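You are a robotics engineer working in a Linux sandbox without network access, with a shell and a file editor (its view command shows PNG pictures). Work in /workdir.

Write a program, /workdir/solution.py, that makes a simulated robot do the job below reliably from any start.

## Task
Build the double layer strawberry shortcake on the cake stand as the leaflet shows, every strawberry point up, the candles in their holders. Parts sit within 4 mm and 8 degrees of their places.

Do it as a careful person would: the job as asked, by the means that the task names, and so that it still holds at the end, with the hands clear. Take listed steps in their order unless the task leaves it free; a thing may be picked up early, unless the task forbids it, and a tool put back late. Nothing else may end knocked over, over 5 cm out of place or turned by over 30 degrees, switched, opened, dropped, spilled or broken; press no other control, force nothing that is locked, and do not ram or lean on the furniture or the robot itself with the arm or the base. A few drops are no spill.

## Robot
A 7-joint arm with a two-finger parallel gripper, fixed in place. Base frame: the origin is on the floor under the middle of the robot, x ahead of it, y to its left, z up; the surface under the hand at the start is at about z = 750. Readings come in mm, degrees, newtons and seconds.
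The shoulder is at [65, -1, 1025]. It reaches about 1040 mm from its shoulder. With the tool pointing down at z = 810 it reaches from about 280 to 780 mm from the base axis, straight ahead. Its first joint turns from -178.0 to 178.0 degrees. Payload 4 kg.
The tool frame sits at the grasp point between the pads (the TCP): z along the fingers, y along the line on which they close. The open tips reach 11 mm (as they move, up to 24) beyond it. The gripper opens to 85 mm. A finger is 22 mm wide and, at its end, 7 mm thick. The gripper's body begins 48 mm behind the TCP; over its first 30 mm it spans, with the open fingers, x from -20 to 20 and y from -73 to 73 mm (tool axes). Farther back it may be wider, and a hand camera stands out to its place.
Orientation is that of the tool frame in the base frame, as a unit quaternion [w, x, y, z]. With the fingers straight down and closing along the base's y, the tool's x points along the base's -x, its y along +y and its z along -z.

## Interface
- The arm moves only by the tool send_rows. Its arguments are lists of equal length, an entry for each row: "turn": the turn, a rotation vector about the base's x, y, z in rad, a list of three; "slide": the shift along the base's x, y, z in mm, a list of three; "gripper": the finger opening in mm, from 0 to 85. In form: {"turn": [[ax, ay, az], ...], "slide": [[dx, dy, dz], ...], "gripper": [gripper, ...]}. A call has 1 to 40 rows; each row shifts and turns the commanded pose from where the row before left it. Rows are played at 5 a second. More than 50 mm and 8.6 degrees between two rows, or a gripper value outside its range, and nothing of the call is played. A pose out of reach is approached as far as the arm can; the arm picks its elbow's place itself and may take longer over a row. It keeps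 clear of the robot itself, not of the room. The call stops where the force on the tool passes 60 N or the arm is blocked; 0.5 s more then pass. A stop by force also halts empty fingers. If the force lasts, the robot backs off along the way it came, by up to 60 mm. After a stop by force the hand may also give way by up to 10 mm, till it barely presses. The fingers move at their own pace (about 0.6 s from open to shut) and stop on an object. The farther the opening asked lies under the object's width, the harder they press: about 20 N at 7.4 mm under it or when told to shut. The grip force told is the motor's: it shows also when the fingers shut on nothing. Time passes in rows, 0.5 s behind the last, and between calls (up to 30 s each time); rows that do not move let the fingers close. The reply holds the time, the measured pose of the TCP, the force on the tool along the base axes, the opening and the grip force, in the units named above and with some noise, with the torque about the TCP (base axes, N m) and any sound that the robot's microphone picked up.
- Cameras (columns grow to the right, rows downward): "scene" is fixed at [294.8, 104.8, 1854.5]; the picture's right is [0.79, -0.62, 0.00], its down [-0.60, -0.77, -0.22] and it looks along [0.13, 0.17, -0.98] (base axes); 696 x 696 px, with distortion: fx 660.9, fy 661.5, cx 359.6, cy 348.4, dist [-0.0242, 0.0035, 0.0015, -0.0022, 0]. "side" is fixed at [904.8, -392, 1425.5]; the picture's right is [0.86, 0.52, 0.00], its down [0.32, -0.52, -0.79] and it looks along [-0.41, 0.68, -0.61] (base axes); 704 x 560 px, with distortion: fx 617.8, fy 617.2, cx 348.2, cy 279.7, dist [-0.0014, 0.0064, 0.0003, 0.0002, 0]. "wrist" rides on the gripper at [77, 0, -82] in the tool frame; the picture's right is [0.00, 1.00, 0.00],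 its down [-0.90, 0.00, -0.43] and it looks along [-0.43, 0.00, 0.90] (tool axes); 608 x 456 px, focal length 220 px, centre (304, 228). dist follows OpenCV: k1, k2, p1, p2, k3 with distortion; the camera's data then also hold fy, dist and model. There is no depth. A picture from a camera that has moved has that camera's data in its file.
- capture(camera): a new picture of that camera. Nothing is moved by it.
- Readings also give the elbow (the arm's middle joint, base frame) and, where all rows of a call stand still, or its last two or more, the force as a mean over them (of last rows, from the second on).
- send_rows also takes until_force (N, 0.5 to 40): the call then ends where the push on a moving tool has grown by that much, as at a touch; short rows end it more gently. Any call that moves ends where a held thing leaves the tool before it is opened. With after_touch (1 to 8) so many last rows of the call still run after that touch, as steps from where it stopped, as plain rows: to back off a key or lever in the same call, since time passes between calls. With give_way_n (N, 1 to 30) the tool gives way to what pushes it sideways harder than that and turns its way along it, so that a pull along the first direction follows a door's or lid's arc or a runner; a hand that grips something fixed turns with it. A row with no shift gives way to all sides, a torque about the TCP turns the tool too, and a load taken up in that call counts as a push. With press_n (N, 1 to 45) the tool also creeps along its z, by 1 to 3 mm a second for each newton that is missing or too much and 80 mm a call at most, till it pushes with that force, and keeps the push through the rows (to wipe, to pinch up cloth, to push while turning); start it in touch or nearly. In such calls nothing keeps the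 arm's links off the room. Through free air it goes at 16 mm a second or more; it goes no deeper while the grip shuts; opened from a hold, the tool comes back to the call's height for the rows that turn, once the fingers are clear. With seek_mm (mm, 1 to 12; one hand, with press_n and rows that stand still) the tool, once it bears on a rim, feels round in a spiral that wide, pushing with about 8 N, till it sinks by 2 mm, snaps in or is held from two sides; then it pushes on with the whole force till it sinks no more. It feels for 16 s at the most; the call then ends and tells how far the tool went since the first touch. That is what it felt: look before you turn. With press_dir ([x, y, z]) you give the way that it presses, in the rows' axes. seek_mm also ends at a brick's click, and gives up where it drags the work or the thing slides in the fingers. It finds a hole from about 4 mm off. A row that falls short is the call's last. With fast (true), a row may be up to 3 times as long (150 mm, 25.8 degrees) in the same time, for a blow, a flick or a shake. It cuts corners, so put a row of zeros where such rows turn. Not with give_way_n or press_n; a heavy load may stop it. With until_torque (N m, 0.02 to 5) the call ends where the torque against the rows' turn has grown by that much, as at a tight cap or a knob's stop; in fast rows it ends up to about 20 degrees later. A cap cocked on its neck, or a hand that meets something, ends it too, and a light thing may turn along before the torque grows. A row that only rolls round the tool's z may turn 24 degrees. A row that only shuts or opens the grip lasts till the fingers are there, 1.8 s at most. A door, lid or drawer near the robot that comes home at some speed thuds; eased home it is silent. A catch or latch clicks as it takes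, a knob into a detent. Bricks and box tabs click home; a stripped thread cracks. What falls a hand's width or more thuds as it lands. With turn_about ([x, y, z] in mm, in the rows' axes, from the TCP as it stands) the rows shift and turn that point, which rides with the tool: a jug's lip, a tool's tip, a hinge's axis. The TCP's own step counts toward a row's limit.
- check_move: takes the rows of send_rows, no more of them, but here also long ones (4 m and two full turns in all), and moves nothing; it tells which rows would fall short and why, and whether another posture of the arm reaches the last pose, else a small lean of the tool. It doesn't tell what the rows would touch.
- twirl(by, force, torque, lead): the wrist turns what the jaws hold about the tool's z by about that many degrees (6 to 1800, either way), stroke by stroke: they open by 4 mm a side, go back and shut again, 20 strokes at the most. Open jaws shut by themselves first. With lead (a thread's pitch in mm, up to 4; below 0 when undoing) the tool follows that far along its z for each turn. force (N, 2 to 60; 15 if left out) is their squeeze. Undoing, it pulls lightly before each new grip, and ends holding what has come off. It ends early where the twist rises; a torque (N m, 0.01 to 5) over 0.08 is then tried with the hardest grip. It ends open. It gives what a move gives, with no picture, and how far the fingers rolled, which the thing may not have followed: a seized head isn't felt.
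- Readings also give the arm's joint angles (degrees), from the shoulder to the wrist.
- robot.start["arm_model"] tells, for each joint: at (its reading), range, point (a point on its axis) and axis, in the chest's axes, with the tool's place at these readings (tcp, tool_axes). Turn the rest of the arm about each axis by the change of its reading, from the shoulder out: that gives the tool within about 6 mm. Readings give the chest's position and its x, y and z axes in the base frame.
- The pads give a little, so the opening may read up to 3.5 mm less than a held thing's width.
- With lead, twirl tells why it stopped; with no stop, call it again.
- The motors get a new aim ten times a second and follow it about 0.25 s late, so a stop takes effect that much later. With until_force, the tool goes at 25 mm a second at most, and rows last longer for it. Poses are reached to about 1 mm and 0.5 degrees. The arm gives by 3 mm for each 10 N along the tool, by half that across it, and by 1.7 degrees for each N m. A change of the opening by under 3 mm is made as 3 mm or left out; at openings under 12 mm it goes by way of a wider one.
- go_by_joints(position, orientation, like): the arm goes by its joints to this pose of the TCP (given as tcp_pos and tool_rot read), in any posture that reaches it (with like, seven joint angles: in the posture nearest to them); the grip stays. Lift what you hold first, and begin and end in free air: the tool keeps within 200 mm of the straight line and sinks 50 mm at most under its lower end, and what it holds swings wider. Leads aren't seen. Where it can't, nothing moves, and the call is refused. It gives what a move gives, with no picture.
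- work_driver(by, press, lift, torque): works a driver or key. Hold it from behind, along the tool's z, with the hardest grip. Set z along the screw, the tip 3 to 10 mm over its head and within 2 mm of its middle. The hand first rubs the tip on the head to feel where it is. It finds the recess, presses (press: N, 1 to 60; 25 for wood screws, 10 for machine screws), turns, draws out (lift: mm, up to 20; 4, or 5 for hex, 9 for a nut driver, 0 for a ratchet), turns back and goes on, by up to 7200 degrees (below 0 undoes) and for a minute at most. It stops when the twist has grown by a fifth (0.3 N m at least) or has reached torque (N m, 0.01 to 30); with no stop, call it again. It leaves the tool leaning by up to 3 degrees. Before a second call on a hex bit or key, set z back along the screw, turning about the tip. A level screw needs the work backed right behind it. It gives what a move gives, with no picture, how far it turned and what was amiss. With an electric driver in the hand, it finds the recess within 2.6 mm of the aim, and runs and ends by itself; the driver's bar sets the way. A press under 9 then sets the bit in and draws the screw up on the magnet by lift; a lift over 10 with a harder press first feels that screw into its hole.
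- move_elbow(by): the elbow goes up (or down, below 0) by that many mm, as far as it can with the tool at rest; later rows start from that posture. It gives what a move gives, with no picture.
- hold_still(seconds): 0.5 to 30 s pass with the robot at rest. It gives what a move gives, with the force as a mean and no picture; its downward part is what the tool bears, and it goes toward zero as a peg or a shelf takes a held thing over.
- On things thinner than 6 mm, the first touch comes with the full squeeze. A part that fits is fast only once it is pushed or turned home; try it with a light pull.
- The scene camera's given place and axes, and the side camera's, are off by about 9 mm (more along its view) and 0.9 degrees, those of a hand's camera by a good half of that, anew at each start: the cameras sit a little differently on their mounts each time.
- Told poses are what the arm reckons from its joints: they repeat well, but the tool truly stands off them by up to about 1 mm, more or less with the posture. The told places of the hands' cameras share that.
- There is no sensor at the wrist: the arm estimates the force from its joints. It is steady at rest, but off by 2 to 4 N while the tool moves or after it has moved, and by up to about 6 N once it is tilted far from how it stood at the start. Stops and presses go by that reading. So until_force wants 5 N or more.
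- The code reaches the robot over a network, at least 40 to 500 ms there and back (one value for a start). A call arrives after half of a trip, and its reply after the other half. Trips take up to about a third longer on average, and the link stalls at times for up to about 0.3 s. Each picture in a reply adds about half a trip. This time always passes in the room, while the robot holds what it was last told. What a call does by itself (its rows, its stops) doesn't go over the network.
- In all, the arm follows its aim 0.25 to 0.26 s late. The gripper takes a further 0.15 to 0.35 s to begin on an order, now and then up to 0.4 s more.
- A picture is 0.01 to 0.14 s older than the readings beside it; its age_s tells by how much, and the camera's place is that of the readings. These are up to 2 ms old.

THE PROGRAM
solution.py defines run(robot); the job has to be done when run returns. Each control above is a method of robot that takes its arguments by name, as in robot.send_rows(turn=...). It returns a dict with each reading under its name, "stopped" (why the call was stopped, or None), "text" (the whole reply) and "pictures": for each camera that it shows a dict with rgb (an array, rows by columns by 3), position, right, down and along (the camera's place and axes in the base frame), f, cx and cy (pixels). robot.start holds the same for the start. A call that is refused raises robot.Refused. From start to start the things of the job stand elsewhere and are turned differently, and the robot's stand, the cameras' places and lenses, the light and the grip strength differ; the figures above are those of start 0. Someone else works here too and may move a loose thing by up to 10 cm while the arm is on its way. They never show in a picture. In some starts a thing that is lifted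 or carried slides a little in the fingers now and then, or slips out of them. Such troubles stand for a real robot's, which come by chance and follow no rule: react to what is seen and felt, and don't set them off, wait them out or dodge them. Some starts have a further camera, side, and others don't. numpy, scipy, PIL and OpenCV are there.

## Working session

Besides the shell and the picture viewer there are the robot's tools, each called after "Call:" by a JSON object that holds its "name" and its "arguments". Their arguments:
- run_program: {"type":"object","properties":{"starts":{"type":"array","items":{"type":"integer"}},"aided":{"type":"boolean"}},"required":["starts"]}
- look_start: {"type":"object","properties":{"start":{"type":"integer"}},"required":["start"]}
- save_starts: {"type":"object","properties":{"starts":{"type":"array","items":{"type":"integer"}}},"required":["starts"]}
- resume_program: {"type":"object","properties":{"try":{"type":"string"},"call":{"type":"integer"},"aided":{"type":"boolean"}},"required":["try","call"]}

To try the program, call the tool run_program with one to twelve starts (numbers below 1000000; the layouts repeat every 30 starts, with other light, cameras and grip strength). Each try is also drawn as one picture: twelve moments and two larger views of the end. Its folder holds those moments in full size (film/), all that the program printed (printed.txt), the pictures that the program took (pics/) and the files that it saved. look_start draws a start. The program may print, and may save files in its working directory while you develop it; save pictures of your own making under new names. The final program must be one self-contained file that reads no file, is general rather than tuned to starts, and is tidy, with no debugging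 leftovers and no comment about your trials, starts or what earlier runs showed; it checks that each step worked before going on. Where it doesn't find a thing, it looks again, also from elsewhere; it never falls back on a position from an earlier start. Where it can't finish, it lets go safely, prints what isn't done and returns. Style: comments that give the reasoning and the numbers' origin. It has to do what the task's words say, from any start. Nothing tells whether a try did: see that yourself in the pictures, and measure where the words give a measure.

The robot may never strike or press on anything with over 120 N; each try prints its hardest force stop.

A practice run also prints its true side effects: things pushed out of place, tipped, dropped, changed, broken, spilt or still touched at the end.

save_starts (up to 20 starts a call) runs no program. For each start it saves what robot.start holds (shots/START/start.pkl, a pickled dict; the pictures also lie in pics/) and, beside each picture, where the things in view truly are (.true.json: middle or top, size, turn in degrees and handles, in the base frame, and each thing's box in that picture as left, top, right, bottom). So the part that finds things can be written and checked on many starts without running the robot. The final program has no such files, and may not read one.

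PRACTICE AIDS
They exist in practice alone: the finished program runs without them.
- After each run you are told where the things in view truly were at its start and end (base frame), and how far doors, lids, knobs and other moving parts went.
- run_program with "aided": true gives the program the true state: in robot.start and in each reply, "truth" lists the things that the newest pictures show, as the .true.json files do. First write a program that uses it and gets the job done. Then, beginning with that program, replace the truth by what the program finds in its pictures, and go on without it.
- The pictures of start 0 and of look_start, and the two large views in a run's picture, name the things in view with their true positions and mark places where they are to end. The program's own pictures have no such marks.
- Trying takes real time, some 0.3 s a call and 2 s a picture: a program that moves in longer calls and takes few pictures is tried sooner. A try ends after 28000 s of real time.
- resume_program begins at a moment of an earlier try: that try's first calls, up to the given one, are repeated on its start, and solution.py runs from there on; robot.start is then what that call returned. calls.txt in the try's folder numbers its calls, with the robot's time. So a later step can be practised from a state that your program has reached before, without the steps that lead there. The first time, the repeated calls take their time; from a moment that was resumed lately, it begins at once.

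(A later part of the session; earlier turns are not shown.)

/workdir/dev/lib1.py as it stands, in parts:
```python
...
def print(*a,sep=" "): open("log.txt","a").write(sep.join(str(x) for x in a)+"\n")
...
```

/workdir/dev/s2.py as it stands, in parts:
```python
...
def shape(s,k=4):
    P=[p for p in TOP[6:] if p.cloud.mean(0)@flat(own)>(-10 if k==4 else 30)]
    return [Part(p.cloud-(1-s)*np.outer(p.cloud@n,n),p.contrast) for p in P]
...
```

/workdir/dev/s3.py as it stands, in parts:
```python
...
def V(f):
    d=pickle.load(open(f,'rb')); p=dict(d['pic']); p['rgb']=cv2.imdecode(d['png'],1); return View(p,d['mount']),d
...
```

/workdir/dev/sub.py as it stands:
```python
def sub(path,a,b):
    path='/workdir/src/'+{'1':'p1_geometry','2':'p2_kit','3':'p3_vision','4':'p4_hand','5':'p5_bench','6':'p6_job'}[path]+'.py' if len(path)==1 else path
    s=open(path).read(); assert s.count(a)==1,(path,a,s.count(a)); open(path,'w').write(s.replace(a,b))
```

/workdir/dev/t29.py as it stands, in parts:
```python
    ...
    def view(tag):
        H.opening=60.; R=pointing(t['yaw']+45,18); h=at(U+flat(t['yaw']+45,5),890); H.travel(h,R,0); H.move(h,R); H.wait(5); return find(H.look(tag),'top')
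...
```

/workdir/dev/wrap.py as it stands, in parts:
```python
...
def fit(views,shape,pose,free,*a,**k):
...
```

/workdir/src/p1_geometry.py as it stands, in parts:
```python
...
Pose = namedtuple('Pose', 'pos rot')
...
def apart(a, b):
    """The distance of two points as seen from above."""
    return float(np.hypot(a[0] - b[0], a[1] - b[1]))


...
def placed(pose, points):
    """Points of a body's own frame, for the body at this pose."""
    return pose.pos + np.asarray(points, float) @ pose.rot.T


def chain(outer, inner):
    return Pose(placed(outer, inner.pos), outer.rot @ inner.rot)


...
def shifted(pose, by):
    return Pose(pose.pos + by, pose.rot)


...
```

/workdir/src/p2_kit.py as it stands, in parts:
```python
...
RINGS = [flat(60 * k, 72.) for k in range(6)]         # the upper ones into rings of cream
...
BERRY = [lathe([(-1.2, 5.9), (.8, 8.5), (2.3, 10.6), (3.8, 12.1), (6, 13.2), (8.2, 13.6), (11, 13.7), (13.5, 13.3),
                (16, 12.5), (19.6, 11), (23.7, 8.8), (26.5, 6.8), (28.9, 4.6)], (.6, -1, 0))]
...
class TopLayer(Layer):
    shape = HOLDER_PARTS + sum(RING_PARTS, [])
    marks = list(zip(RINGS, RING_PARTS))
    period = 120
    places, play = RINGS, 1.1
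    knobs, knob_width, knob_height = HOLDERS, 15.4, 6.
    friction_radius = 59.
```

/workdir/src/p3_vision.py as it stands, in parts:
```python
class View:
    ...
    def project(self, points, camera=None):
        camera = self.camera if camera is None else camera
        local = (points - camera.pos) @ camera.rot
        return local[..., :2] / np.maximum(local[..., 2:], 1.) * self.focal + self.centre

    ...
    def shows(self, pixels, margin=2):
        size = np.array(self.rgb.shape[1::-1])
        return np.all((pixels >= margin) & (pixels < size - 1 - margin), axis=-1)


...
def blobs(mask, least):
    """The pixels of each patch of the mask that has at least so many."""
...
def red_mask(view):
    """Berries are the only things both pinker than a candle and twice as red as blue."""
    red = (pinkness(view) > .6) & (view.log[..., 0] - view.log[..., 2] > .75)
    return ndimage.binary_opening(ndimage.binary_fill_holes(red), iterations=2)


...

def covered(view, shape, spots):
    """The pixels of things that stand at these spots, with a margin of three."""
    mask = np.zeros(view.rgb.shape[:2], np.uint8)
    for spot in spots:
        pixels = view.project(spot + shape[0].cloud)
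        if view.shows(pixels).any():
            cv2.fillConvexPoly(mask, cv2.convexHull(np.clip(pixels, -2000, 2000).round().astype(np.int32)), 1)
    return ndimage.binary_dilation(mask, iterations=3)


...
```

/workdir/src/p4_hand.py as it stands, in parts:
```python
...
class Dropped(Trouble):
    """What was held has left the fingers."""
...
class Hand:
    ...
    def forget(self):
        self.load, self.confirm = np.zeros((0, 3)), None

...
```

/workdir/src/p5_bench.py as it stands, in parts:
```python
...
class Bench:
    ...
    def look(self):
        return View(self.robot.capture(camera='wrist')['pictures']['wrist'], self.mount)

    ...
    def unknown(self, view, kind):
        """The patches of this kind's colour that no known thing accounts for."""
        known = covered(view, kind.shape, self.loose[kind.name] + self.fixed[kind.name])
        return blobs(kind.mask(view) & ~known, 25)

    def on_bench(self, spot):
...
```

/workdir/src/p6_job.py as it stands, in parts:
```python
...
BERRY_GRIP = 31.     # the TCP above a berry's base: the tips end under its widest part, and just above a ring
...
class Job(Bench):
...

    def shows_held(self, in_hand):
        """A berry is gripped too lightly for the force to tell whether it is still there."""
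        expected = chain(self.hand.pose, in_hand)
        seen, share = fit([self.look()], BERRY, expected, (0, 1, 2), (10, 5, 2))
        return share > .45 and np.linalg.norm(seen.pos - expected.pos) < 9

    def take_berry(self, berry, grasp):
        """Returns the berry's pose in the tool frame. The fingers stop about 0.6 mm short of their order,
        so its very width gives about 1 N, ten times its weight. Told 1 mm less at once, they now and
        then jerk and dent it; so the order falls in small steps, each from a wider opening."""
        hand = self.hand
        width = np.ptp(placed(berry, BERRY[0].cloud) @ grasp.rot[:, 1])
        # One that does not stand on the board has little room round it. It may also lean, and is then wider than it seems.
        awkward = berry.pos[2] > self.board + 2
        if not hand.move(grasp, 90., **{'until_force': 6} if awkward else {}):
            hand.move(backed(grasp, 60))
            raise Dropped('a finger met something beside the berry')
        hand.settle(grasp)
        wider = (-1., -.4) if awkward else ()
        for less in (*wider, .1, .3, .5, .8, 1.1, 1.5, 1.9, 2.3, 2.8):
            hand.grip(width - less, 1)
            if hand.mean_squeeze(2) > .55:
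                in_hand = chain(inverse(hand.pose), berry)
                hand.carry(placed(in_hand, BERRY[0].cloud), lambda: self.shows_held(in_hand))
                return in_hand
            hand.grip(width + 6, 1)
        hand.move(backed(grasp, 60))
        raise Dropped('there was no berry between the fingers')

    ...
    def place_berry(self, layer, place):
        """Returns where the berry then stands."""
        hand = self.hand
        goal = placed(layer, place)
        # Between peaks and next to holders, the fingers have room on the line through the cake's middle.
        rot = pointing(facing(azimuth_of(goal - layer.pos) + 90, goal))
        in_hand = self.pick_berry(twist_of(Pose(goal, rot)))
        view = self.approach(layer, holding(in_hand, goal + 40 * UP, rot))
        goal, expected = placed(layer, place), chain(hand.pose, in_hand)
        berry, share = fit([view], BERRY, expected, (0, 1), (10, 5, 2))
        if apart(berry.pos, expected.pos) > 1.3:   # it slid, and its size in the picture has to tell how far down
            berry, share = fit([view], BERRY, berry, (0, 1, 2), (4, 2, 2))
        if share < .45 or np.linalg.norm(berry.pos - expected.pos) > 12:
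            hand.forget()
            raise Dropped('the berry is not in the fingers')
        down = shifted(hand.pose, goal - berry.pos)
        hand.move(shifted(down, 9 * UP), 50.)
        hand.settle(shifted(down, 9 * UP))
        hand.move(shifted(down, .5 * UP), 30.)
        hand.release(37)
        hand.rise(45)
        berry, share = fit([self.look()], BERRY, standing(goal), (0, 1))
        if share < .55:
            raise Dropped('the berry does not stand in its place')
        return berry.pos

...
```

```bash
cd /workdir && sed -n 1,50p src/p5_bench.py && cat dev/g13.py && cat dev/wrap.py && cat mk.sh && cat dev/sub.py
```

```text
# ---------------------------------------------------------------------------------------------
# Where things are, and how the hand gets about between them
# ---------------------------------------------------------------------------------------------

TABLE = 750.     # as the task gives it, roughly; only the first looks rest on it
LEAFLET = 165.   # its foot stands so far behind the middle of the stand, and it leans back by 30 degrees


class Bench:
    def __init__(self, robot):
        self.robot = robot
        self.hand = Hand(robot)
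        self.mount = np.zeros(6)
        self.board = TABLE + 10
        self.stand = None        # its pose, as last seen
        self.bottom = BottomLayer()
        self.top = TopLayer()
        self.heading = 0.        # the direction of the row in which the kit is laid out
        self.behind = np.zeros(3)   # across that row, toward the leaflet
        self.headway = 110.      # whatever is not known yet stays under this height above the board
        self.loose = {'berry': [], 'candle': []}     # feet of those that stand ready to be taken
        self.fixed = {'berry': [], 'candle': []}     # feet of those that stand in view on the cake
        self.dismissed = []      # spots that held nothing when looked at closely
        self.give = .25          # mm by which the fingers stay behind their order, for each N that they press

    # ----- getting about -----

    def floors(self):
        """What things can rest on, as upright cylinders: the middle of the top, and the radius."""
        floors = [(at(self.stand.pos, self.board + DISH_HEIGHT), STAND_RADIUS)]
        for layer in (self.bottom, self.top):
            floors += [(layer.tin, TIN_RADIUS), (layer.pos, LAYER_RADIUS)]
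        return floors

    def posts(self):
        """All that the hand could run into, in the same form."""
        posts = self.floors() + [(at(self.stand.pos, self.board + RIM_HEIGHT), STAND_RADIUS), (self.bottom.pos + 25 * UP, 38.)]
        posts += [(placed(self.bottom, peak + height * UP), radius) for peak in PEAKS for height, radius in ((12, 15.5), (PEAK_HEIGHT, 13))]
        posts += [(placed(self.top, ring + 5.6 * UP), 20.6) for ring in RINGS]
        posts += [(placed(self.top, holder + HOLDER_HEIGHT * UP), 7.7) for holder in HOLDERS]
        posts += [(foot + 30 * UP, BERRY_WIDTH / 2) for foot in self.loose['berry'] + self.fixed['berry']]
        posts += [(foot + 77 * UP, 5.) for foot in self.loose['candle'] + self.fixed['candle']]
        if self.behind.any():   # the leaflet, as a flight of steps that are nearly straight
            posts += [(self.stand.pos + (LEAFLET + .57 * height + 3000) * self.behind + (height + 30) * UP, 3000.)
                      for height in range(0, 270, 30)]
        return posts

    def headroom(self, poses, points, margin, blankets=()):
        """For each tool pose, how far the points are above all that lies under them or within `margin` beside them."""
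        tops, radii = map(np.array, zip(*self.posts(), *blankets))

def experiment(robot):
    job=Job(robot); hand=job.hand; job.survey()
    layer=job.bottom
    peak=min(PEAKS,key=lambda p:apart(placed(layer,p),job.stand.pos))
    azimuth = facing(yaw_of(layer) + azimuth_of(peak), placed(layer, peak))
    grasp = chain(layer,Pose(peak + (TIP + 2.3) * UP, pointing(azimuth - yaw_of(layer))))
    job.travel(shifted(grasp,50*UP),40.); hand.move(grasp,60.)
    for opening in (25.5, 19): hand.grip(opening, 8)
    job.give=np.clip((hand.width - hand.opening) / hand.squeeze, .17, .5)
    LOG('trial k',round(1/job.give,1),hand.width,hand.squeeze)
    hand.release(40); hand.rise(45)
    layer=job.top
    for trial in range(2):
        holder = max(HOLDERS, key=lambda holder: apart(placed(layer, holder), np.zeros(2)))
        rot = pointing(azimuth_of(holder), 11)
        grasp = Pose(holder - flat(azimuth_of(holder)) + 3.7 * UP - TIP * rot[:, 2], rot)
        view = job.approach(layer, shifted(chain(layer, grasp), 25 * UP), 26.)
        layer.note(fit_holders(view, layer)); layer.touched = True
        hand.move(chain(layer, grasp), 50.); hand.settle(chain(layer, grasp))
        hand.grip(12.6-6.5*job.give,1); o=f'{hand.opening:.1f}>{hand.width}/{hand.squeeze}'
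        hand.wait(.5); o+=f' {hand.width}/{hand.squeeze} |'
        outward = flat(yaw_of(layer) + azimuth_of(holder))
        edge = TIN_RADIUS + (layer.pos - layer.tin) @ outward
        up = [chain(shifted(rolled(layer, holder, edge, HANG * s), (min(1, 4 * s) + 10 * max(0, 3 * s - 2) ** 2) * UP),grasp) for s in ease(10)]
        def play(poses):
            steps=list(zip([hand.pose]+poses,poses))
            hand.readings=robot.send_rows(turn=[Rotation.from_matrix(b.rot @ a.rot.T).as_rotvec().tolist() for a, b in steps],slide=[(b.pos - a.pos).tolist() for a, b in steps], gripper=[hand.opening] * len(steps))
        def note():
            job.look(); T=[t for t in robot.truth if t['name']=='top sponge layer']
            L=chain(hand.pose,inverse(grasp)); r=f" t{hand.readings['time']-t0:.1f} {hand.width}/{hand.squeeze}"
            if T:
                d=T[0]['tilt']-tilt_of(L); R=spin(flat(azimuth_of(outward)-90),d)@L.rot
                h=np.array(T[0]['centre'])+R@(holder+12*UP+9*UP); s=(h-placed(L,holder+9*UP))
                r+=f" [ax {s@L.rot[:,2]:.0f} in {s@(L.rot@flat(azimuth_of(holder))):.0f} rot {d:.0f}]"
            return r
        t0=hand.readings['time']; o+=note()
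        play(up); o+=note()
        for k in range(6):
            if hand.squeeze<1: break
            end=shifted(turned(up[-1],spin(UP,15*(k%2==0)),up[-1].pos),20*(k%2==0)*UP)
            play([between(hand.pose,end,s) for s in ease(4)]); o+=note()
        if hand.squeeze>1:
            play(up[::-1]+[shifted(chain(layer,grasp),1*UP)]*2); o+=' down'+note()
        hand.release(26); hand.wait(1.5); hand.move(backed(hand.pose, 30), 60.)
        try: view=job.find_layer(layer,layer.pos[2])
        except Trouble:
            LOG('trial',o,'LOST'); return
        LOG('trial',o,f'sq {100*(3-np.trace(_so(view,layer))):.1f}')


# ---- development wrapper ----
import pickle, sys, traceback
np.set_printoptions(precision=1,suppress=True,linewidth=200)
def LOG(*a): open('log.txt','a').write(' '.join(str(x) for x in a)+'\n')
def caller():
    f=sys._getframe(2)
    while f and (f.f_code.co_name in ('look','look_down','approach','follow','move','travel','rise','settle','grip','release','wait','mean_squeeze','w','<listcomp>','swing','lookouts','<lambda>','<genexpr>','wrapped') ): f=f.f_back
    return f.f_code.co_name
class Proxy:
    def __init__(s,robot): s.r=robot; s.start=robot.start; s.Refused=robot.Refused; s.n=0; s.state=robot.start; s.truth=robot.start.get('truth',[]); s.calls=0
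    def capture(s,camera):
        r=s.r.capture(camera=camera); s.n+=1; s.calls+=1; pic=dict(r['pictures'][camera]); pic['rgb']=None; tag=caller(); s.truth=r.get('truth',[])
        pickle.dump(dict(pic=pic,truth=s.truth,mount=JOB.mount,board=JOB.board,state={k:v for k,v in s.state.items() if k not in('pictures','truth','arm_model')},png=cv2.imencode('.png',r['pictures'][camera]['rgb'])[1]),open(f'{s.n:03d}_{tag}.pkl','wb'))
        LOG(f"#{s.n} c{s.calls} t{s.state['time']:.0f} {tag}",s.state['tcp_pos'],f"w{s.state['width']}/{s.state['grip_force']}",'F',s.state['force'])
        return r
    def __getattr__(s,n):
        def call(**k):
            s.calls+=1; r=getattr(s.r,n)(**k)
            if 'tcp_pos' in r: s.state=r
            if r.get('stopped'): LOG('  STOP',caller(),r['stopped'][:60],r['tcp_pos'],r['width'],r['grip_force'])
            elif n=='hold_still' or n=='send_rows' and not np.any(k['slide']): LOG('  grip',caller(),round(k.get('gripper',[-1])[0],1),f"-> {r['width']}/{r['grip_force']}",'Fz',r['force'][2])
            return r
        return call
_fit=fit; DEPTH=[0]
def fit(views,shape,pose,free,*a,**k):
    p,s=_fit(views,shape,pose,free,*a,**k); who=sys._getframe(1).f_code.co_name
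    name={id(v):n for n,v in globals().items() if n in('STAND','BOTTOM','TOP','BERRY','CANDLE','CANDLE_END','CANDLE_TOP')}.get(id(shape),'BOTTOM' if len(shape)==9 else 'TOP')
    if who=='fit_layer': who='find_layer' if sys._getframe(3).f_code.co_name!='approach' else 'approach'
    if who not in ('calibrate','fit_layer') and not who.startswith('<'):
        key={'STAND':'stand','BOTTOM':'bottom','TOP':'top','BERRY':'straw'}.get(name,'?'); c=p.pos+p.rot[:,2]*{'STAND':15,'BOTTOM':-3.5,'TOP':-12,'BERRY':15}.get(name,0)
        T=[t for t in PROXY.truth if key in t['name']]; o=''
        if T:
            t=min(T,key=lambda t:np.linalg.norm(c-t['centre'])); o=f"| vs truth {c-t['centre']} tilt {t['tilt']}"+(f" yaw {t['yaw']}" if key in('top','bottom') else '')
        LOG(f'    fit {who} {name}',p.pos,'moved',p.pos-pose.pos,f'yaw {yaw_of(p):.1f} tilt {tilt_of(p):.1f} share {s:.2f}',o)
    return p,s
_fl=fit_layer
def fit_layer(*a):
    r=_fl(*a); LOG(f'    lead {r[1]:.1f} off {apart(r[0].pos,a[1].pos):.1f}'); return r
_so=strain_of
def strain_of(*a):
    r=_so(*a); LOG(f'    strain {type(a[1]).__name__} {100*(3-np.trace(r)):.1f}'); return r
_init=Job.__init__
BOTTOM,TOP=BottomLayer.shape,TopLayer.shape
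def init(self,robot):
    global JOB; JOB=self; _init(self,robot)
Job.__init__=init
def traced(name):
    f=getattr(Job,name)
    def wrapped(self,*a,**k):
        if name in SAVE: pickle.dump({k:(tuple(v) if isinstance(v,Pose) else [v.pos,v.rot,v.tin,v.touched,v.places,v.knobs,[p.cloud for p in v.shape]] if isinstance(v,Layer) else v) for k,v in vars(self).items() if k not in('robot','hand')}|{'opening':self.hand.opening},open(f'state_{PROXY.calls:03d}_{name}.pk','wb'))
        LOG('>',name,f"c{PROXY.calls} t{PROXY.state['time']:.0f}",*((a[0].rot@a[1],a[2]) if name=='nudge' else ()))
        try: r=f(self,*a,**k)
        except Trouble as e: LOG('  RAISE',name,repr(e)); raise
        if name=='nudge': r=a[0]
        if name in('nudge','inspect','feel_candle') and r is not None: LOG('  =',name,r.pos,f'yaw {yaw_of(r):.1f} axis',r.rot[:,2]*100,[(t['centre'],t['yaw'],t['tilt']) for t in PROXY.truth if np.linalg.norm(t['centre']-r.pos)<25])
        if name=='place_berry': LOG('  = error',round(apart(r,placed(*a)),2))
        if name=='survey': LOG('  mount',self.mount,'board',round(self.board,1),'strength',0,len(self.loose['berry']),np.array(self.loose['candle']).tolist())
        return r
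    setattr(Job,name,wrapped)
SAVE=('place_bottom','place_top','place_candle','fill')
for n in SAVE+('survey','place_berry','recover_berry','nudge','inspect','put_on_tin','feel_candle','pick_lying_candle','insert_candle','check_berries','pinch_holder','check_cake'):
    if hasattr(Job,n): traced(n)
def restore(job,path):
    d=pickle.load(open(path,'rb')); job.hand.opening=d.pop('opening')
    for k,v in d.items():
        if k in('top','bottom'): L=getattr(job,k); L.pos,L.rot,L.tin,L.touched=v[:4]; len(v)>4 and vars(L).update(places=v[4],knobs=v[5],shape=[Part(c,p.contrast) for c,p in zip(v[6],L.shape)])
        else: setattr(job,k,Pose(*v) if isinstance(v,tuple) else v)
_run=run
def run(robot):
    global PROXY; PROXY=Proxy(robot)
    try: (globals().get('experiment') or _run)(PROXY)
    except Exception: LOG(traceback.format_exc()); raise
#!/bin/bash
# ./mk.sh [dev [experiment]]
cd /workdir; cat src/p[0-9]_*.py > solution.py
if [ -n "$1" ]; then cat dev/wrap.py >> solution.py; fi
if [ -n "$2" ]; then cat dev/$2.py >> solution.py; fi
python -c "import ast;exec(open('solution.py').read())"
def sub(path,a,b):
    path='/workdir/src/'+{'1':'p1_geometry','2':'p2_kit','3':'p3_vision','4':'p4_hand','5':'p5_bench','6':'p6_job'}[path]+'.py' if len(path)==1 else path
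    s=open(path).read(); assert s.count(a)==1,(path,a,s.count(a)); open(path,'w').write(s.replace(a,b))
```

```bash
cd /workdir && cat dev/sl2.py; cat dev/s3.py | head -30; ls runs | tail -30; ls runs/073_100 | head -60; cat dev/score.py
```

```text
import re,sys,numpy as np
for r in sys.argv[1:]:
    log=open(r+'/log.txt').read()
    m=re.findall(r'lead .*\n    fit place_berry BERRY .*?share (\S+) \| vs truth \[(.*?)\] tilt (\d+)',log)
    print(r[5:],'z',' '.join(f"{float(v.split()[2]):.0f}"+(f'/{t}' if int(t)>1 else '') for s,v,t in m),'| share',' '.join(s[2:] for s,v,t in m))
import sys,pickle,glob
exec(''.join(open(f).read() for f in sorted(glob.glob('/workdir/src/p[0-9]_*.py'))))
BOTTOM,TOP=BottomLayer.shape,TopLayer.shape
np.set_printoptions(precision=1,suppress=True,linewidth=200)
def V(f):
    d=pickle.load(open(f,'rb')); p=dict(d['pic']); p['rgb']=cv2.imdecode(d['png'],1); return View(p,d['mount']),d
if __name__=='__main__':
  for ns,spot in (((59,60,61),(193,458,775)),((64,65,66),(193,458,775)),((69,70,71),(362,574,801))):
    views=[V(glob.glob(f'runs/044_start3/{n:03d}_*.pkl')[0])[0] for n in ns]
    patches=[min(blobs(red_mask(v),25),key=lambda p:apart(v.on_level(p.mean(0),spot[2]),spot)) for v in views]
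    middle=crossing(views,patches); print(ns,middle)
    for axis in [UP,-UP]+[flat(a) for a in range(0,360,45)]:
        p,s=fit(views,BERRY,pointed(middle-13*axis,axis),range(5),(5,3,2,2)); print('  ',axis,p.pos,p.rot[:,2]*100,round(s,2))
070_start45
070_start48
070_start75
070_start79
070_start91
070_start96
071_start100
071_start30
071_start40
071_start43
072_start100
072_start30
072_start34
072_start36
072_start40
072_start43
072_start45
072_start91
073_start100
073_start121
073_start123
073_start125
073_start129
073_start133
073_start136
073_start30
073_start40
073_start43
073_start79
073_start91
import pickle,glob,sys,numpy as np,re
def flat(a,r): return r*np.array([np.cos(np.radians(a)),np.sin(np.radians(a))])
def state(fs):
    "latest truth of each place"
    out={}
    for f in fs:
        T=pickle.load(open(f,'rb')).get('truth') or []
        st=[t for t in T if 'stand' in t['name']]
        if st: out['stand']=st[0]
        if 'stand' not in out: continue
        c=np.array(out['stand']['centre'][:2]); h=out['stand']['yaw']
        for t in T:
            p=np.array(t['centre'][:2]); z=t['centre'][2]
            if 'sponge' in t['name']: out[t['name'][:3]]=(p-c,t['yaw']-h,t['tilt'],z)
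            if 'straw' in t['name']:
                for key,z0,n,r in (('L',840,8,76),('U',911,6,72)):
                    d=[p-c-flat(h+360/n*k,r) for k in range(n)]; k=int(np.argmin(np.linalg.norm(d,axis=1)))
                    if abs(z-z0)<5 and np.linalg.norm(d[k])<20: out[key+str(k)]=(d[k],t['tilt'],z)
    return out
for r in sys.argv[1:]:
    fs=sorted(glob.glob(r+'/[0-9]*.pkl')); cut=[k for k,f in enumerate(fs) if 'pinch_holder' in f]
    a=state(fs[:cut[0]+1]) if cut else {}; b=state(fs); log=open(r+'/log.txt').read()
    f=lambda s,k,n:' '.join((f'{np.linalg.norm(s[k+str(j)][0]):.1f}'+(f'/{s[k+str(j)][1]}' if s[k+str(j)][1] else '')) if k+str(j) in s else '-' for j in range(n))
    print(r[5:],'bot',b['bot'][:2],'top',b['top'][:3],'str',re.findall(r'strength (\S+)',log),'nudges',log.count('> nudge'),'raise',log.count('RAISE'),'stop',log.count('STOP'))
    print('    before',f(a,'L',8),'| after',f(b,'L',8),'| upper',f(b,'U',6))ls: cannot access 'runs/073_100': No such file or directory
```

```bash
cd /workdir && cat > dev/rd.py <<'E'
exec(open('/workdir/dev/s3.py').read().split("if __name__")[0])
import re
# red share inside the expected outline of a held berry (expected: BERRY_GRIP under the TCP)
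for r in sys.argv[1:]:
    out=[]
    for f in sorted(glob.glob(r+'/*_place_berry.pkl')):
        v,d=V(f); s=d['state']; w,x,y,z=s['tool_rot']; P=Pose(np.array(s['tcp_pos']),Rotation.from_quat([x,y,z,w]).as_matrix())
        foot=P.pos+BERRY_GRIP*P.rot[:,2]
        m=np.zeros(v.rgb.shape[:2],np.uint8); cv2.fillConvexPoly(m,cv2.convexHull(v.project(foot+BERRY[0].cloud).round().astype(np.int32)),1)
        out.append(f"{'H' if s['width']<32 else 'e'}{red_mask(v)[m>0].mean():.2f}")
    print(r[5:],' '.join(o for o in out if o[0]=='H'),'\n     ',' '.join(o for o in out if o[0]=='e'))
E
python dev/rd.py runs/073_start{100,43,30,79,121,136} runs/070_start{45,48,75,96}
```

```text
073_start100 H0.81 H0.84 H0.84 H0.79 H0.75 H0.86 H0.86 H0.89 H0.83 H0.73 H0.74 H0.79 H0.74 H0.87 H0.89 H0.86 
      e0.06 e0.06 e0.05 e0.05 e0.05 e0.06 e0.06 e0.05 e0.06 e0.04 e0.03 e0.04 e0.07 e0.09 e0.07
073_start43 H0.78 H0.84 H0.88 H0.83 H0.75 H0.87 H0.88 H0.87 H0.89 H0.71 H0.82 H0.83 H0.76 H0.88 H0.93 H0.91 
      e0.07 e0.05 e0.03 e0.04 e0.06 e0.04 e0.08 e0.06 e0.05 e0.03 e0.03 e0.05 e0.06 e0.05 e0.07
073_start30 H0.85 H0.84 H0.85 H0.82 H0.80 H0.86 H0.87 H0.90 H0.87 H0.77 H0.84 H0.82 H0.76 H0.89 
      e0.04 e0.05 e0.05 e0.04 e0.04 e0.03 e0.07 e0.05 e0.04 e0.05 e0.03 e0.04 e0.03 e0.05
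073_start79 H0.78 H0.82 H0.82 H0.79 H0.77 H0.83 H0.84 H0.88 H0.82 H0.75 H0.76 H0.76 H0.76 H0.83 
      e0.04 e0.03 e0.02 e0.01 e0.03 e0.04 e0.05 e0.06 e0.05 e0.03 e0.03 e0.02 e0.05 e0.02
073_start121 H0.80 H0.87 H0.90 H0.81 H0.81 H0.86 H0.88 H0.88 H0.88 H0.74 H0.83 H0.83 H0.79 H0.90 
      e0.02 e0.04 e0.04 e0.04 e0.02 e0.05 e0.05 e0.06 e0.04 e0.03 e0.01 e0.02 e0.03 e0.03
073_start136 H0.80 H0.75 H0.86 H0.78 H0.76 H0.83 H0.85 H0.87 H0.83 H0.72 H0.74 H0.78 H0.76 H0.85 
      e0.07 e0.07 e0.05 e0.07 e0.06 e0.05 e0.06 e0.06 e0.08 e0.09 e0.03 e0.07 e0.08 e0.06
070_start45 H0.76 H0.81 H0.83 H0.80 H0.75 H0.84 H0.83 H0.87 H0.83 H0.72 H0.80 H0.79 H0.74 H0.86 
      e0.06 e0.03 e0.04 e0.04 e0.05 e0.05 e0.05 e0.05 e0.04 e0.04 e0.04 e0.05 e0.05 e0.07
070_start48 H0.80 H0.86 H0.86 H0.84 H0.78 H0.85 H0.87 H0.90 H0.88 H0.73 H0.76 H0.81 H0.74 H0.88 
      e0.06 e0.08 e0.08 e0.08 e0.05 e0.08 e0.09 e0.09 e0.06 e0.07 e0.06 e0.07 e0.07 e0.08
070_start75 H0.76 H0.81 H0.85 H0.78 H0.75 H0.83 H0.83 H0.85 H0.81 H0.74 H0.74 H0.78 H0.75 H0.84 
      e0.03 e0.06 e0.04 e0.05 e0.04 e0.04 e0.06 e0.07 e0.05 e0.07 e0.03 e0.05 e0.07 e0.05
070_start96 H0.83 H0.86 H0.88 H0.82 H0.79 H0.87 H0.89 H0.90 H0.85 H0.76 H0.80 H0.83 H0.77 H0.88 
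      e0.04 e0.06 e0.04 e0.04 e0.04 e0.05 e0.06 e0.07 e0.05 e0.05 e0.03 e0.04 e0.05 e0.03
```

```bash
cd /workdir && for r in 100 43; do grep -B6 -A3 "RAISE place_berry" runs/073_start$r/log.txt | cut -c1-200; echo; done; python dev/sl2.py runs/073_*
```

```text
  grip take_berry 26.8 -> 27.3/1.8 Fz 0.6
  grip take_berry -1 -> 27.3/1.2 Fz 0.5
#72 c408 t755 place_berry [536.5, 283.7, 965.3] w27.3/1.3 F [-0.3, -3.0, 1.2]
    fit approach TOP [555.1 353.6 894.9] moved [-0.1 -0.3  0. ] yaw -45.0 tilt 0.0 share 0.37 | vs truth [-0.9  0.6 -0.1] tilt 0 yaw -45.0
    lead 10.2 off 0.4
    fit place_berry BERRY [535.1 283.5 934.7] moved [-0.9 -0.4  0. ] yaw -0.5 tilt 0.5 share 0.44 | vs truth [-1.8 -0.4 -2.3] tilt 6
  RAISE place_berry Dropped('the berry is not in the fingers')
> recover_berry c408 t755
#73 c409 t755 find_stray [536.5, 283.7, 965.3] w27.3/1.3 F [-0.3, -3.0, 1.2]
> inspect c409 t755

  grip take_berry 26.8 -> 27.0/1.2 Fz -0.9
  grip take_berry -1 -> 27.0/1.4 Fz -0.7
#64 c391 t790 place_berry [528.1, 295.4, 966.1] w27.0/1.3 F [-0.2, 1.6, -0.7]
    fit approach TOP [547.  364.7 894.8] moved [-0.2  0.3  0. ] yaw -45.0 tilt 0.0 share 0.37 | vs truth [ 0.   0.7 -0.2] tilt 0 yaw -45.0
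    lead 10.2 off 0.4
    fit place_berry BERRY [527.8 295.2 934.8] moved [-0.7 -0.6 -0. ] yaw -0.1 tilt 0.7 share 0.40 | vs truth [-1.2  0.1 -1.2] tilt 1
  RAISE place_berry Dropped('the berry is not in the fingers')
> recover_berry c391 t790
#65 c392 t790 find_stray [528.1, 295.4, 966.1] w27.0/1.3 F [-0.2, 1.6, -0.7]
> inspect c392 t790

073_start100 z 0 -0 -0 -0 0 -0 -0 0 110 -0 0 1 0 0 -2/6 1/7 | share 76 79 72 82 71 69 64 70 76 75 78 69 72 78 44 66
073_start121 z -1 -1 -0 -0 -1 -0 -0 -1 110 -0 -1 0 -0 -0 | share 58 64 60 77 57 65 69 58 53 68 72 73 60 60
073_start123 z 1 1 1 0 2 0 1 1 110 0 1 0 1 0 | share 54 59 67 78 70 64 71 71 71 73 75 60 69 59
073_start125 z -1 -1 -0 -1 -1 -0 0 -0 109 -0 -0 -1 -0 -1 | share 69 67 62 76 63 64 62 52 71 70 74 56 69 66
073_start129 z 0 0 0 0 0 0 0 1 110 0 1 0 1 -0 | share 68 74 65 72 70 64 63 59 62 73 74 57 67 67
073_start133 z 0 -1 1 -0 0 0 -0 0 110 -0 -0 -0 1 -0 | share 57 61 80 66 68 64 62 72 75 65 75 50 63 60
073_start136 z -1 -0 -0 -1 -0 -1 -0 -1 109 -0 -0 -1 -0 0 | share 74 68 74 75 52 62 58 59 75 73 77 72 78 84
073_start30 z 0 0 -0 -0 -0 1 -0 0 110 -1 0 0 1 0 | share 53 56 65 73 62 61 63 56 60 69 72 52 66 57
073_start40 z -1 -0 0 -1/2 -1 -0 -1 -0 109 -0 -0 -1 0 0 | share 72 72 74 75 67 75 62 57 76 78 77 55 68 73
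073_start43 z -0 -0 0 -0 -1 -0 0 0 110 -1 -0 0 0 0 -1 1/5 | share 60 60 70 76 67 68 64 66 69 70 75 64 67 70 40 51
073_start79 z 0 0 1 -0 0 0 0 0 109 0 -0 -0 0 0 | share 75 79 80 80 80 72 76 72 80 81 79 65 77 77
073_start91 z 0 -0 0 -0 0 -0 -0 0 109 0 -0 -0 -0 -0 | share 60 65 73 76 71 68 62 63 59 78 75 62 69 74
```

```bash
cd /workdir && rm -rf src_old7 && cp -r src src_old7 && python - <<'E'
exec(open('dev/sub.py').read())
sub('3','''def covered(view, shape, spots):
    """The pixels of things that stand at these spots, with a margin of three."""
    mask = np.zeros(view.rgb.shape[:2], np.uint8)
    for spot in spots:
        pixels = view.project(spot + shape[0].cloud)
        if view.shows(pixels).any():
            cv2.fillConvexPoly(mask, cv2.convexHull(np.clip(pixels, -2000, 2000).round().astype(np.int32)), 1)
    return ndimage.binary_dilation(mask, iterations=3)
''','''def covered(view, shape, poses):
    """The pixels of things at these poses."""
    mask = np.zeros(view.rgb.shape[:2], np.uint8)
    for pose in poses:
        pixels = view.project(placed(pose, shape[0].cloud))
        if view.shows(pixels).any():
            cv2.fillConvexPoly(mask, cv2.convexHull(np.clip(pixels, -2000, 2000).round().astype(np.int32)), 1)
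    return mask > 0
''')
sub('5','''        known = covered(view, kind.shape, self.loose[kind.name] + self.fixed[kind.name])
        return blobs(kind.mask(view) & ~known, 25)
''','''        known = covered(view, kind.shape, map(standing, self.loose[kind.name] + self.fixed[kind.name]))
        return blobs(kind.mask(view) & ~ndimage.binary_dilation(known, iterations=3), 25)
''')
sub('6','''    def shows_held(self, in_hand):
        """A berry is gripped too lightly for the force to tell whether it is still there."""
        expected = chain(self.hand.pose, in_hand)
        seen, share = fit([self.look()], BERRY, expected, (0, 1, 2), (10, 5, 2))
        return share > .45 and np.linalg.norm(seen.pos - expected.pos) < 9
''','''    def shows_held(self, view, in_hand):
        """A berry is gripped too lightly for the force to tell whether it is still there. But 0.7 to 0.9
        of its outline are red while it is, and under 0.1 once it stands 45 mm lower."""
        return red_mask(view)[covered(view, BERRY, [chain(self.hand.pose, in_hand)])].mean() > .45
''')
sub('6','lambda: self.shows_held(in_hand))','lambda: self.shows_held(self.look(), in_hand))')
sub('6','''        goal, expected = placed(layer, place), chain(hand.pose, in_hand)
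        berry, share = fit([view], BERRY, expected, (0, 1), (10, 5, 2))
        if apart(berry.pos, expected.pos) > 1.3:   # it slid, and its size in the picture has to tell how far down
            berry, share = fit([view], BERRY, berry, (0, 1, 2), (4, 2, 2))
        if share < .45 or np.linalg.norm(berry.pos - expected.pos) > 12:
            hand.forget()
            raise Dropped('the berry is not in the fingers')
        down = shifted(hand.pose, goal - berry.pos)
''','''        if not self.shows_held(view, in_hand):
            hand.forget()
            raise Dropped('the berry is not in the fingers')
        goal, expected = placed(layer, place), chain(hand.pose, in_hand)
        berry, _ = fit([view], BERRY, expected, (0, 1), (10, 5, 2))
        if apart(berry.pos, expected.pos) > 1.3:   # it slid, and its size in the picture has to tell how far down
            berry, _ = fit([view], BERRY, berry, (0, 1, 2), (4, 2, 2))
        down = shifted(hand.pose, goal - berry.pos)
''')
sub('2',"places, play = RINGS, 1.1","places, play = RINGS, .5")
E
grep -n "covered(" src/*.py
```

```text
src/p3_vision.py:182:def covered(view, shape, poses):
src/p5_bench.py:243:        known = covered(view, kind.shape, map(standing, self.loose[kind.name] + self.fixed[kind.name]))
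src/p6_job.py:206:        return red_mask(view)[covered(view, BERRY, [chain(self.hand.pose, in_hand)])].mean() > .45
```

```bash
cd /workdir && ls dev | tr '\n' ' '; grep -l -i -E "pair|two holders|62|46\.8" dev/*.py; ls *.md notes* 2>/dev/null; for f in runs/072_start{30,40,43,45,91,100}; do grep trial $f/log.txt | cut -c1-420; done
```

```text
b1.py ba0.py c1.py c2.py c3.py cal1.py cal2.py cal3.py cal4.py cand1.py car.sh col.py common.py crop.py dent.py dent2.py dent3.py dent4.py dim1.py dim2.py dim3.py dim4.py ds.py e1.py e10.py e11.py e2.py e3.py e4.py e5.py e6.py e7.py e8.py e9.py f1.py fw.py g1.py g10.py g11.py g12.py g13.py g2.py g3.py geo.py h1.py he0.npy k1.py k10.py k11.py k12.py k13.py k14.py k2.py k3.py k4.py k5.py k6.py k7.py k8.py k9.py leaf.py leafplane.npy lib0.py lib1.py m1.py m2.py m3.py m4.py m5.py mont.py mount.pkl mount2.pkl mount_lin.pkl mount_lin2.pkl mount_log.pkl mount_nrm.pkl moved.py moved2.py nud.py rd.py reach.py rect.py s1.py s10.py s11.py s12.py s2.py s3.py s4.py s5.py s6.py s7.py s8.py s9.py score.py shapes0.py shares.py sl.py sl2.py sub.py t1.py t10.py t11.py t12.py t13.py t14.py t15.py t16.py t2.py t20.py t21.py t22.py t23.py t24.py t25.py t27.py t28.py t29.py t3.py t30.py t31.py t32.py t33.py t34.py t35.py t36.py t4.py t5.py t6.py t7.py t8.py t9.py tilt1.py tin.py tin2.py track.py v1.py wrap.py dev/b1.py
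dev/ba0.py
dev/cal1.py
dev/cal4.py
dev/dim1.py
dev/dim2.py
dev/dim3.py
dev/e10.py
dev/e8.py
dev/e9.py
dev/f1.py
dev/g12.py
dev/m3.py
dev/reach.py
dev/s3.py
dev/t14.py
dev/t16.py
dev/t20.py
dev/t21.py
dev/t22.py
dev/t23.py
dev/t24.py
dev/t27.py
dev/t28.py
dev/t29.py
dev/t30.py
dev/t31.py
dev/t32.py
dev/t33.py
dev/t34.py
dev/t35.py
dev/t36.py
dev/t6.py
dev/tin.py
dev/tin2.py
trial k 5.9 20.5 9.9
trial 11.5>13.9/15.7 12.9/6.9 | t0.0 12.9/6.9 [ax -0 in 0 rot -0] t2.7 12.9/7.1 [ax -1 in -0 rot 0] t4.2 12.9/6.8 [ax -2 in -2 rot -1] t5.8 12.9/6.6 [ax -2 in -1 rot -2] t8.1 12.9/6.3 [ax -3 in -2 rot -2] t9.7 12.9/6.5 [ax -3 in -2 rot -3] t11.2 12.9/6.5 [ax -4 in -2 rot -3] t12.8 12.9/7.2 [ax -4 in -4 rot -3] down t15.9 12.9/6.5 [ax -6 in -4 rot -0] sq 0.0
trial 11.5>13.9/17.7 12.9/6.3 | t0.0 12.9/6.3 [ax -0 in 1 rot -0] t2.9 12.9/6.8 [ax -3 in -1 rot -2] t4.4 12.9/6.3 [ax -4 in -3 rot -4] t6.0 12.9/6.4 [ax -5 in -3 rot -4] t7.8 12.9/6.8 [ax -6 in -5 rot -5] t9.5 12.9/6.4 [ax -6 in -6 rot -6] t11.0 12.9/5.8 [ax -8 in -5 rot -7] t12.6 12.9/5.7 [ax -9 in -7 rot -7] down t15.6 11.2/0.1 [ax -14 in -12 rot -5] sq 0.0
trial k 5.9 20.0 7.0
trial 11.5>14.1/16.1 12.5/9.6 | t0.0 12.5/9.6 [ax -0 in 1 rot -0] t3.3 12.8/6.0 [ax -9 in -5 rot -7] t5.3 11.2/0.0 [ax -95 in -21 rot -48] sq 1.6
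trial 11.5>14.1/19.2 12.5/6.8 | t0.0 12.5/6.8 [ax 0 in 1 rot -0] t3.4 12.5/6.6 [ax -4 in -2 rot -2] t5.5 12.5/6.9 [ax -4 in -3 rot -3] t7.8 12.5/6.4 [ax -5 in -3 rot -4] t10.1 12.5/6.8 [ax -5 in -4 rot -5] t12.3 12.5/6.5 [ax -7 in -5 rot -6] t15.2 12.5/6.7 [ax -8 in -7 rot -6] t17.3 10.9/0.0 [ax -83 in -6 rot -48] sq 2.0
trial k 4.5 20.9 8.5
trial 11.1>12.9/8.9 12.5/6.8 | t0.0 12.5/6.8 [ax -1 in 1 rot -0] t3.2 12.5/7.3 [ax -1 in 1 rot 0] t5.2 12.5/6.8 [ax -2 in 0 rot -1] t7.3 12.5/7.1 [ax -5 in -4 rot -3] t9.5 12.5/6.5 [ax -6 in -5 rot -4] t11.6 12.5/6.4 [ax -7 in -5 rot -5] t13.8 12.5/6.2 [ax -7 in -6 rot -6] t15.9 12.5/6.6 [ax -7 in -5 rot -6] down t19.6 12.5/7.1 [ax -8 in -7 rot -0] sq 3.2
trial 11.1>13.7/15.8 12.5/8.2 | t0.0 12.5/8.2 [ax -0 in -0 rot -0] t3.2 12.2/7.5 [ax -2 in -1 rot 1] t5.3 12.2/7.1 [ax -1 in -1 rot -0] t7.5 12.2/7.2 [ax -2 in -1 rot -1] t9.6 12.2/6.8 [ax -2 in -1 rot -1] t11.6 12.2/7.0 [ax -2 in -2 rot -1] t13.6 12.2/7.2 [ax -2 in -1 rot -2] t15.7 12.2/6.7 [ax -2 in -2 rot -2] down t19.3 12.2/6.8 [ax -4 in -3 rot -0] sq 4.7
trial k 5.9 20.4 9.6
trial 11.5>14.1/15.7 12.3/19.9 | t0.0 12.3/19.9 [ax -1 in 0 rot -0] t3.3 12.3/6.3 [ax -1 in 0 rot 2] t5.6 12.3/6.3 [ax -1 in 1 rot -0] t7.9 12.3/6.6 [ax -1 in 0 rot -1] t10.3 12.3/7.0 [ax -1 in 1 rot -1] t12.7 12.3/6.1 [ax -1 in 1 rot -1] t15.0 12.3/7.3 [ax -1 in -0 rot -1] t17.5 12.3/6.8 [ax -3 in 1 rot -2] down t21.4 12.3/6.6 [ax -3 in -0 rot -1] sq 1.9
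trial 11.5>14.1/13.3 12.9/7.8 | t0.0 12.9/7.8 [ax -1 in 0 rot -1] t3.5 12.3/6.1 [ax -1 in 1 rot 1] t5.8 12.3/6.1 [ax -0 in 0 rot -0] t8.2 12.3/6.3 [ax -2 in 0 rot -1] t10.4 12.3/6.4 [ax -1 in -0 rot -1] t12.6 12.3/7.0 [ax -1 in 0 rot -1] t14.7 12.3/6.0 [ax -2 in -1 rot -1] t17.1 12.3/6.6 [ax -2 in -1 rot -2] down t21.0 12.3/6.9 [ax -4 in -2 rot -0] sq 1.9
trial k 5.9 20.3 8.1
trial 11.5>14.0/17.3 12.9/9.6 | t0.0 12.9/9.6 [ax -0 in 1 rot -0] t2.7 12.2/7.2 [ax -1 in -1 rot 0] t4.9 12.2/6.7 [ax -3 in -0 rot -2] t6.4 12.2/6.9 [ax -3 in -1 rot -2] t7.8 12.2/6.9 [ax -3 in -2 rot -3] t9.3 12.2/6.9 [ax -4 in -2 rot -3] t10.7 12.2/6.9 [ax -4 in -2 rot -3] t12.2 12.2/6.4 [ax -4 in -3 rot -4] down t15.2 12.9/6.8 [ax -7 in -4 rot -0] sq 0.0
trial 11.5>14.3/17.4 12.9/10.1 | t0.0 12.9/10.1 [ax -0 in 1 rot -0] t2.6 12.9/6.1 [ax -3 in -1 rot -2] t4.1 12.9/6.4 [ax -5 in -4 rot -4] t5.6 12.9/6.4 [ax -6 in -4 rot -5] t7.4 12.9/5.7 [ax -7 in -5 rot -6] t8.8 12.9/6.2 [ax -9 in -7 rot -7] t10.2 12.9/6.2 [ax -10 in -8 rot -8] t11.8 12.9/6.3 [ax -11 in -9 rot -9] down t13.1 10.8/0.0 [ax -70 in 1 rot -43] sq 0.0
trial k 2.5 22.1 7.6
trial 9.9>14.5/13.1 12.8/9.2 | t0.0 12.8/9.2 [ax -1 in 1 rot -0] t2.9 12.4/8.0 [ax -1 in 0 rot 1] t4.6 12.4/7.2 [ax -2 in -0 rot -1] t6.5 12.4/7.3 [ax -1 in -0 rot -1] t8.2 12.4/6.9 [ax -3 in -1 rot -2] t9.9 12.4/6.8 [ax -3 in 0 rot -2] t11.7 12.4/7.3 [ax -2 in -1 rot -2] t13.6 12.4/7.0 [ax -3 in -1 rot -2] down t16.9 12.4/7.1 [ax -4 in -1 rot -0] sq 1.2
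trial 9.9>14.1/11.3 12.8/8.5 | t0.0 12.8/8.5 [ax -0 in 1 rot -0] t2.9 12.4/7.0 [ax -2 in 0 rot -1] t4.6 12.4/7.0 [ax -2 in -0 rot -2] t6.3 12.4/6.1 [ax -3 in -1 rot -3] t8.2 12.4/6.9 [ax -4 in -1 rot -3] t9.9 12.4/7.6 [ax -4 in -1 rot -3] t11.6 12.4/6.9 [ax -4 in -2 rot -4] t13.3 12.4/6.6 [ax -5 in -2 rot -4] down t16.6 12.4/6.8 [ax -7 in -3 rot -0] sq 1.3
```

```bash
cd /workdir && grep -n -i -E "pair|two holders|46\.[78]|13\.5" dev/*.py | cut -c1-220 | head -20; for f in dev/t{2,3,4,5,6,7,8,9,10,11,12,13,14,15,16}.py; do echo "== $f"; grep -v "^ *$" $f | head -8 | cut -c1-170; done | head -150
```

```text
dev/ba0.py:52:    x0=np.r_[np.zeros(6),10,12,13.5,14,13.5,12,10,7,4,1,.5,.5,1,0,np.zeros(26)]
dev/cal1.py:8:zk=np.array([0,2,5,9,13,17,21,25,28,30.]); rk=np.array([6,8.6,12.2,13.5,13.6,12.6,11,8.8,6.7,4.9])
dev/cal4.py:3:zk=np.array([0,2,5,9,13,17,21,25,28,30.]); rk=np.array([6,8.6,12.2,13.5,13.6,12.6,11,8.8,6.7,4.9]); zk=zk-1.2
dev/dim2.py:23:par,out=refine(top,[4.3,15,27,7.5,13.5,3,72,22,2],cases,(0,1,5),6); E=np.array([np.r_[o[0].pos,yaw_of(o[0])] for o in out])-tru; print(E)
dev/shapes0.py:3:PROFILE=[(-1.2,5.9),(.8,8.5),(2.3,10.6),(3.8,12.1),(6,13.2),(8.2,13.6),(11,13.7),(13.5,13.3),(16,12.5),(19.6,11),(23.7,8.8),(26.5,6.8),(28.9,4.6)]
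dev/t12.py:5:    R=pose(az,tl); c=T+pol(13.5,az)
dev/t13.py:5:    R=pose(az,tl); c=T+pol(13.5,az)
dev/t14.py:5:    R=pose(az,tl); c=T+pol(13.5,az)
dev/t23.py:24:    print('single'); a=t['yaw']+90; R=pointing(a,5); H.opening=26.; z=at(U+flat(a,27),board+68.5+1)-R[:,2]*24; H.move(z+40*UP,R); H.move(z,speed=50); H.move(z); seq([16.5,13.5,10.5,7.5],2); H.look('single')
dev/t4.py:13:    R=pose(55,20); c=np.array([767,181])-13.5*np.array([np.cos(np.radians(55)),np.sin(np.radians(55))])
dev/t5.py:5:    R=pose(55,17); c=np.array([767,181])-13.5*np.array([np.cos(np.radians(55)),np.sin(np.radians(55))])
dev/t9.py:13:    R=pose(55,10); c=np.array([767,181,0])-pol(13.5,55)
== dev/t2.py
exec(open('dev/s3.py').read().split("if __name__")[0])
import re,time
from multiprocessing import Pool
src=open('src/p3_vision.py').read(); a=src.index('def fit_layer'); b=src.index('def fit_holders')
exec(src[a:b].replace('def fit_layer','def fit_wide').replace('(-21, 22, 3.)','(-39, 40, 3.)'))
def one(a):
    f,kind,pos,yaw=a; v,d=V(f); out=[]
    for off in (np.zeros(3),flat(hash(f)%360,75)):
== dev/t3.py
def run(robot):
    A=Arm(robot)
    A.joints([298,349,950],pose(45),[-45,20,0,90,0,70,0]); A.show('home',1)
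    for (x,y),seq in [((298,349),[34,31,28,25]),((244,397),[34,26,23]),((197,451),[34,24,20])]:
        A.go([x,y,860],pose(45),g=45); A.go([x,y,793],pose(45),step=15,hold=2); A.show('at')
        for g in seq: A.grip(g); A.show(' grip')
        A.go([x,y,830],step=10,hold=2); A.show('lift'); A.snap(tag=f'held{x}')
        A.go([x,y,793],step=10,hold=2); A.show('down'); A.grip(45); A.go([x,y,860])
== dev/t4.py
def run(robot):
    A=Arm(robot)
    A.joints([298,349,950],pose(45),[45,20,0,90,0,70,0]); A.show('home',1)
    A.go([363,584,930],pose(45)); 
    for seq in ([70,67,64],[70,66,63]):
        A.go([363,584,846],pose(45),step=15,hold=2); A.show('mound',1)
        for g in seq:
            A.grip(g); A.show(' grip')
== dev/t5.py
def run(robot):
    A=Arm(robot)
    A.joints([298,349,950],pose(45),[45,20,0,90,0,70,0]); A.show('home',1)
    A.go([500,300,960]); 
    R=pose(55,17); c=np.array([767,181])-13.5*np.array([np.cos(np.radians(55)),np.sin(np.radians(55))])
    z=R[:,2]; tip=np.r_[c,828+0+11*np.sin(np.radians(17))]+np.r_[z[:2]/np.linalg.norm(z[:2]),0]*2
    p=tip-z*ext(61)
    A.go(p+[0,0,60],R); A.show('over',1); A.go(p,R,step=10,hold=2); A.show('at',1); A.snap(tag='h0')
== dev/t6.py
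def run(robot):
    A=Arm(robot)
    A.joints([298,349,950],pose(45),[45,20,0,90,0,70,0])
    C=np.array([363,584,0.]); R=pose(45); Z=np.array([0,0,1.])
    A.go(C+930*Z,R); A.snap(tag='b0')
    for h in [20,15,10,6,3]:
        A.grip(76); A.go(C+(828+h+ext(66))*Z,R,step=10); o=[]
        for g in [70,67,64,61,58,55,52]:
== dev/t7.py
def run(robot):
    A=Arm(robot)
    A.joints([298,349,950],pose(45),[45,20,0,90,0,70,0])
    C=np.array([363,584,0.]); R=pose(45); Z=np.array([0,0,1.])
    A.go(C+930*Z,R); A.snap(tag='b0')
    for gl in [54,46,30]:
        A.grip(76); A.go(C+(829+ext(68))*Z,R,step=10)
        A.grip(67); 
== dev/t8.py
def tr(robot,n='bottom'):
    r=robot.capture(camera='side'); return [(t['centre'],t['yaw'],t['tilt']) for t in r['truth'] if n in t['name'] or 'stand' in t['name']]
def pol(r,a): return np.array([r*np.cos(np.radians(a)),r*np.sin(np.radians(a)),0])
def run(robot):
    A=Arm(robot)
    A.joints([298,349,950],pose(45),[45,20,0,90,0,70,0])
    C=np.array([363,584,0.]); S=np.array([547,365,0.]); Z=np.array([0,0,1.])
    a=-57.5; p=C+pol(80,a); R=pose(a+180); z=828+3+23.5
== dev/t9.py
def tr(robot,n='bottom'):
    r=robot.capture(camera='side'); return [(t['centre'],t['yaw'],t['tilt']) for t in r['truth'] if n in t['name']]
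def pol(r,a): return np.array([r*np.cos(np.radians(a)),r*np.sin(np.radians(a)),0])
def watch(A,n=5):
    o=[(A.last['width'],A.last['grip_force'])]
    for i in range(n):
        A.last=A.r.hold_still(seconds=.5 if i<3 else 3); o.append((A.last['width'],A.last['grip_force']))
    return o
== dev/t10.py
def tr(robot,n='bottom'):
    r=robot.capture(camera='side'); return [(t['centre'],t['yaw'],t['tilt']) for t in r['truth'] if n in t['name']]
def watch(A,n=3):
    o=[(A.last['width'],A.last['grip_force'])]
    for i in range(n):
        A.last=A.r.hold_still(seconds=1 if i<2 else 3); o.append((A.last['width'],A.last['grip_force']))
    return o
def run(robot):
== dev/t11.py
def run(robot):
    A=Arm(robot)
    A.joints([298,349,950],pose(45),[45,20,0,90,0,70,0])
    C=np.array([363,584,0.]); S=np.array([547,365,0.])
    a=-57.5; p=C+pol(80,a); R=pose(a+90); z=828+2.5+23.5
    A.go(p+930*Z,R,g=42); A.snap(tag='b0'); A.go(p+z*Z,R,step=10,hold=2); A.show('at',1)
    for g in [28,25,22,19,16]:
        A.grip(g,1); print(g,watch(A),A.p)
== dev/t12.py
def run(robot):
    A=Arm(robot)
    A.go([500,300,980],pose(20)); 
    T=np.array([767,181,0.]); az=-5; tl=15
    R=pose(az,tl); c=T+pol(13.5,az)
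    tip=c+Z*(828+1.5+11*np.sin(np.radians(tl)))+pol(1.5,az)
    p=tip-R[:,2]*ext(54)
    A.go(p+[0,0,60],R,g=72); A.snap(tag='s0'); A.go(p,R,step=10,hold=2); A.show('at',1); print(p)
== dev/t13.py
def run(robot):
    A=Arm(robot)
    A.go([500,300,980],pose(20)); 
    T=np.array([767,181,0.]); S=np.array([547,359,0.]); az=-5; tl=12
    R=pose(az,tl); c=T+pol(13.5,az)
    tip=c+Z*(828+1+11*np.sin(np.radians(tl)))+pol(1.5,az)
    p=tip-R[:,2]*ext(53)
    A.go(p+[0,0,60],R,g=72); A.snap(tag='s0'); A.go(p,R,step=10,hold=2); A.show('at',1); print(p)
== dev/t14.py
def run(robot):
    A=Arm(robot)
    A.go([500,300,980],pose(20)); 
    T=np.array([767,181,0.]); S=np.array([547,359,0.]); az=-5; tl=12
    R=pose(az,tl); c=T+pol(13.5,az)
    tip=c+Z*(828+1+11*np.sin(np.radians(tl)))+pol(1.5,az)
    p=tip-R[:,2]*ext(53)
    A.go(p+[0,0,60],R,g=72); A.snap(tag='s0'); A.go(p,R,step=10,hold=2); A.show('at',1); print(p)
== dev/t15.py
def run(robot):
    A=Arm(robot); A.g=47.5
    o=[]
    for i in range(12):
        A.last=robot.hold_still(seconds=.5); o.append((A.last['width'],A.last['grip_force']))
    print(o); A.show(f'still {rel(A,robot)}',1)
    p,R=A.p,A.R
    Y=Rot.from_euler('z',-6,degrees=True).as_matrix()
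== dev/t16.py
def run(robot):
    A=Arm(robot)
    C=np.array([546.5,359,0]); S=np.array([547,365,0.]); z=824.5+3+ext(62)
    A.go(C+z*Z,pose(45),g=78,step=15,hold=2); A.show(f'at {tr(robot,"bottom","stand")}')
    for g in [68,65,62,59]:
        A.grip(g,1); print(g,watch(A,2),A.p)
    print(tr(robot,"bottom","stand"))
    smooth(A,S+(z+1)*Z,pose(41),8); A.show(f'moved {tr(robot,"bottom","stand")}')
```

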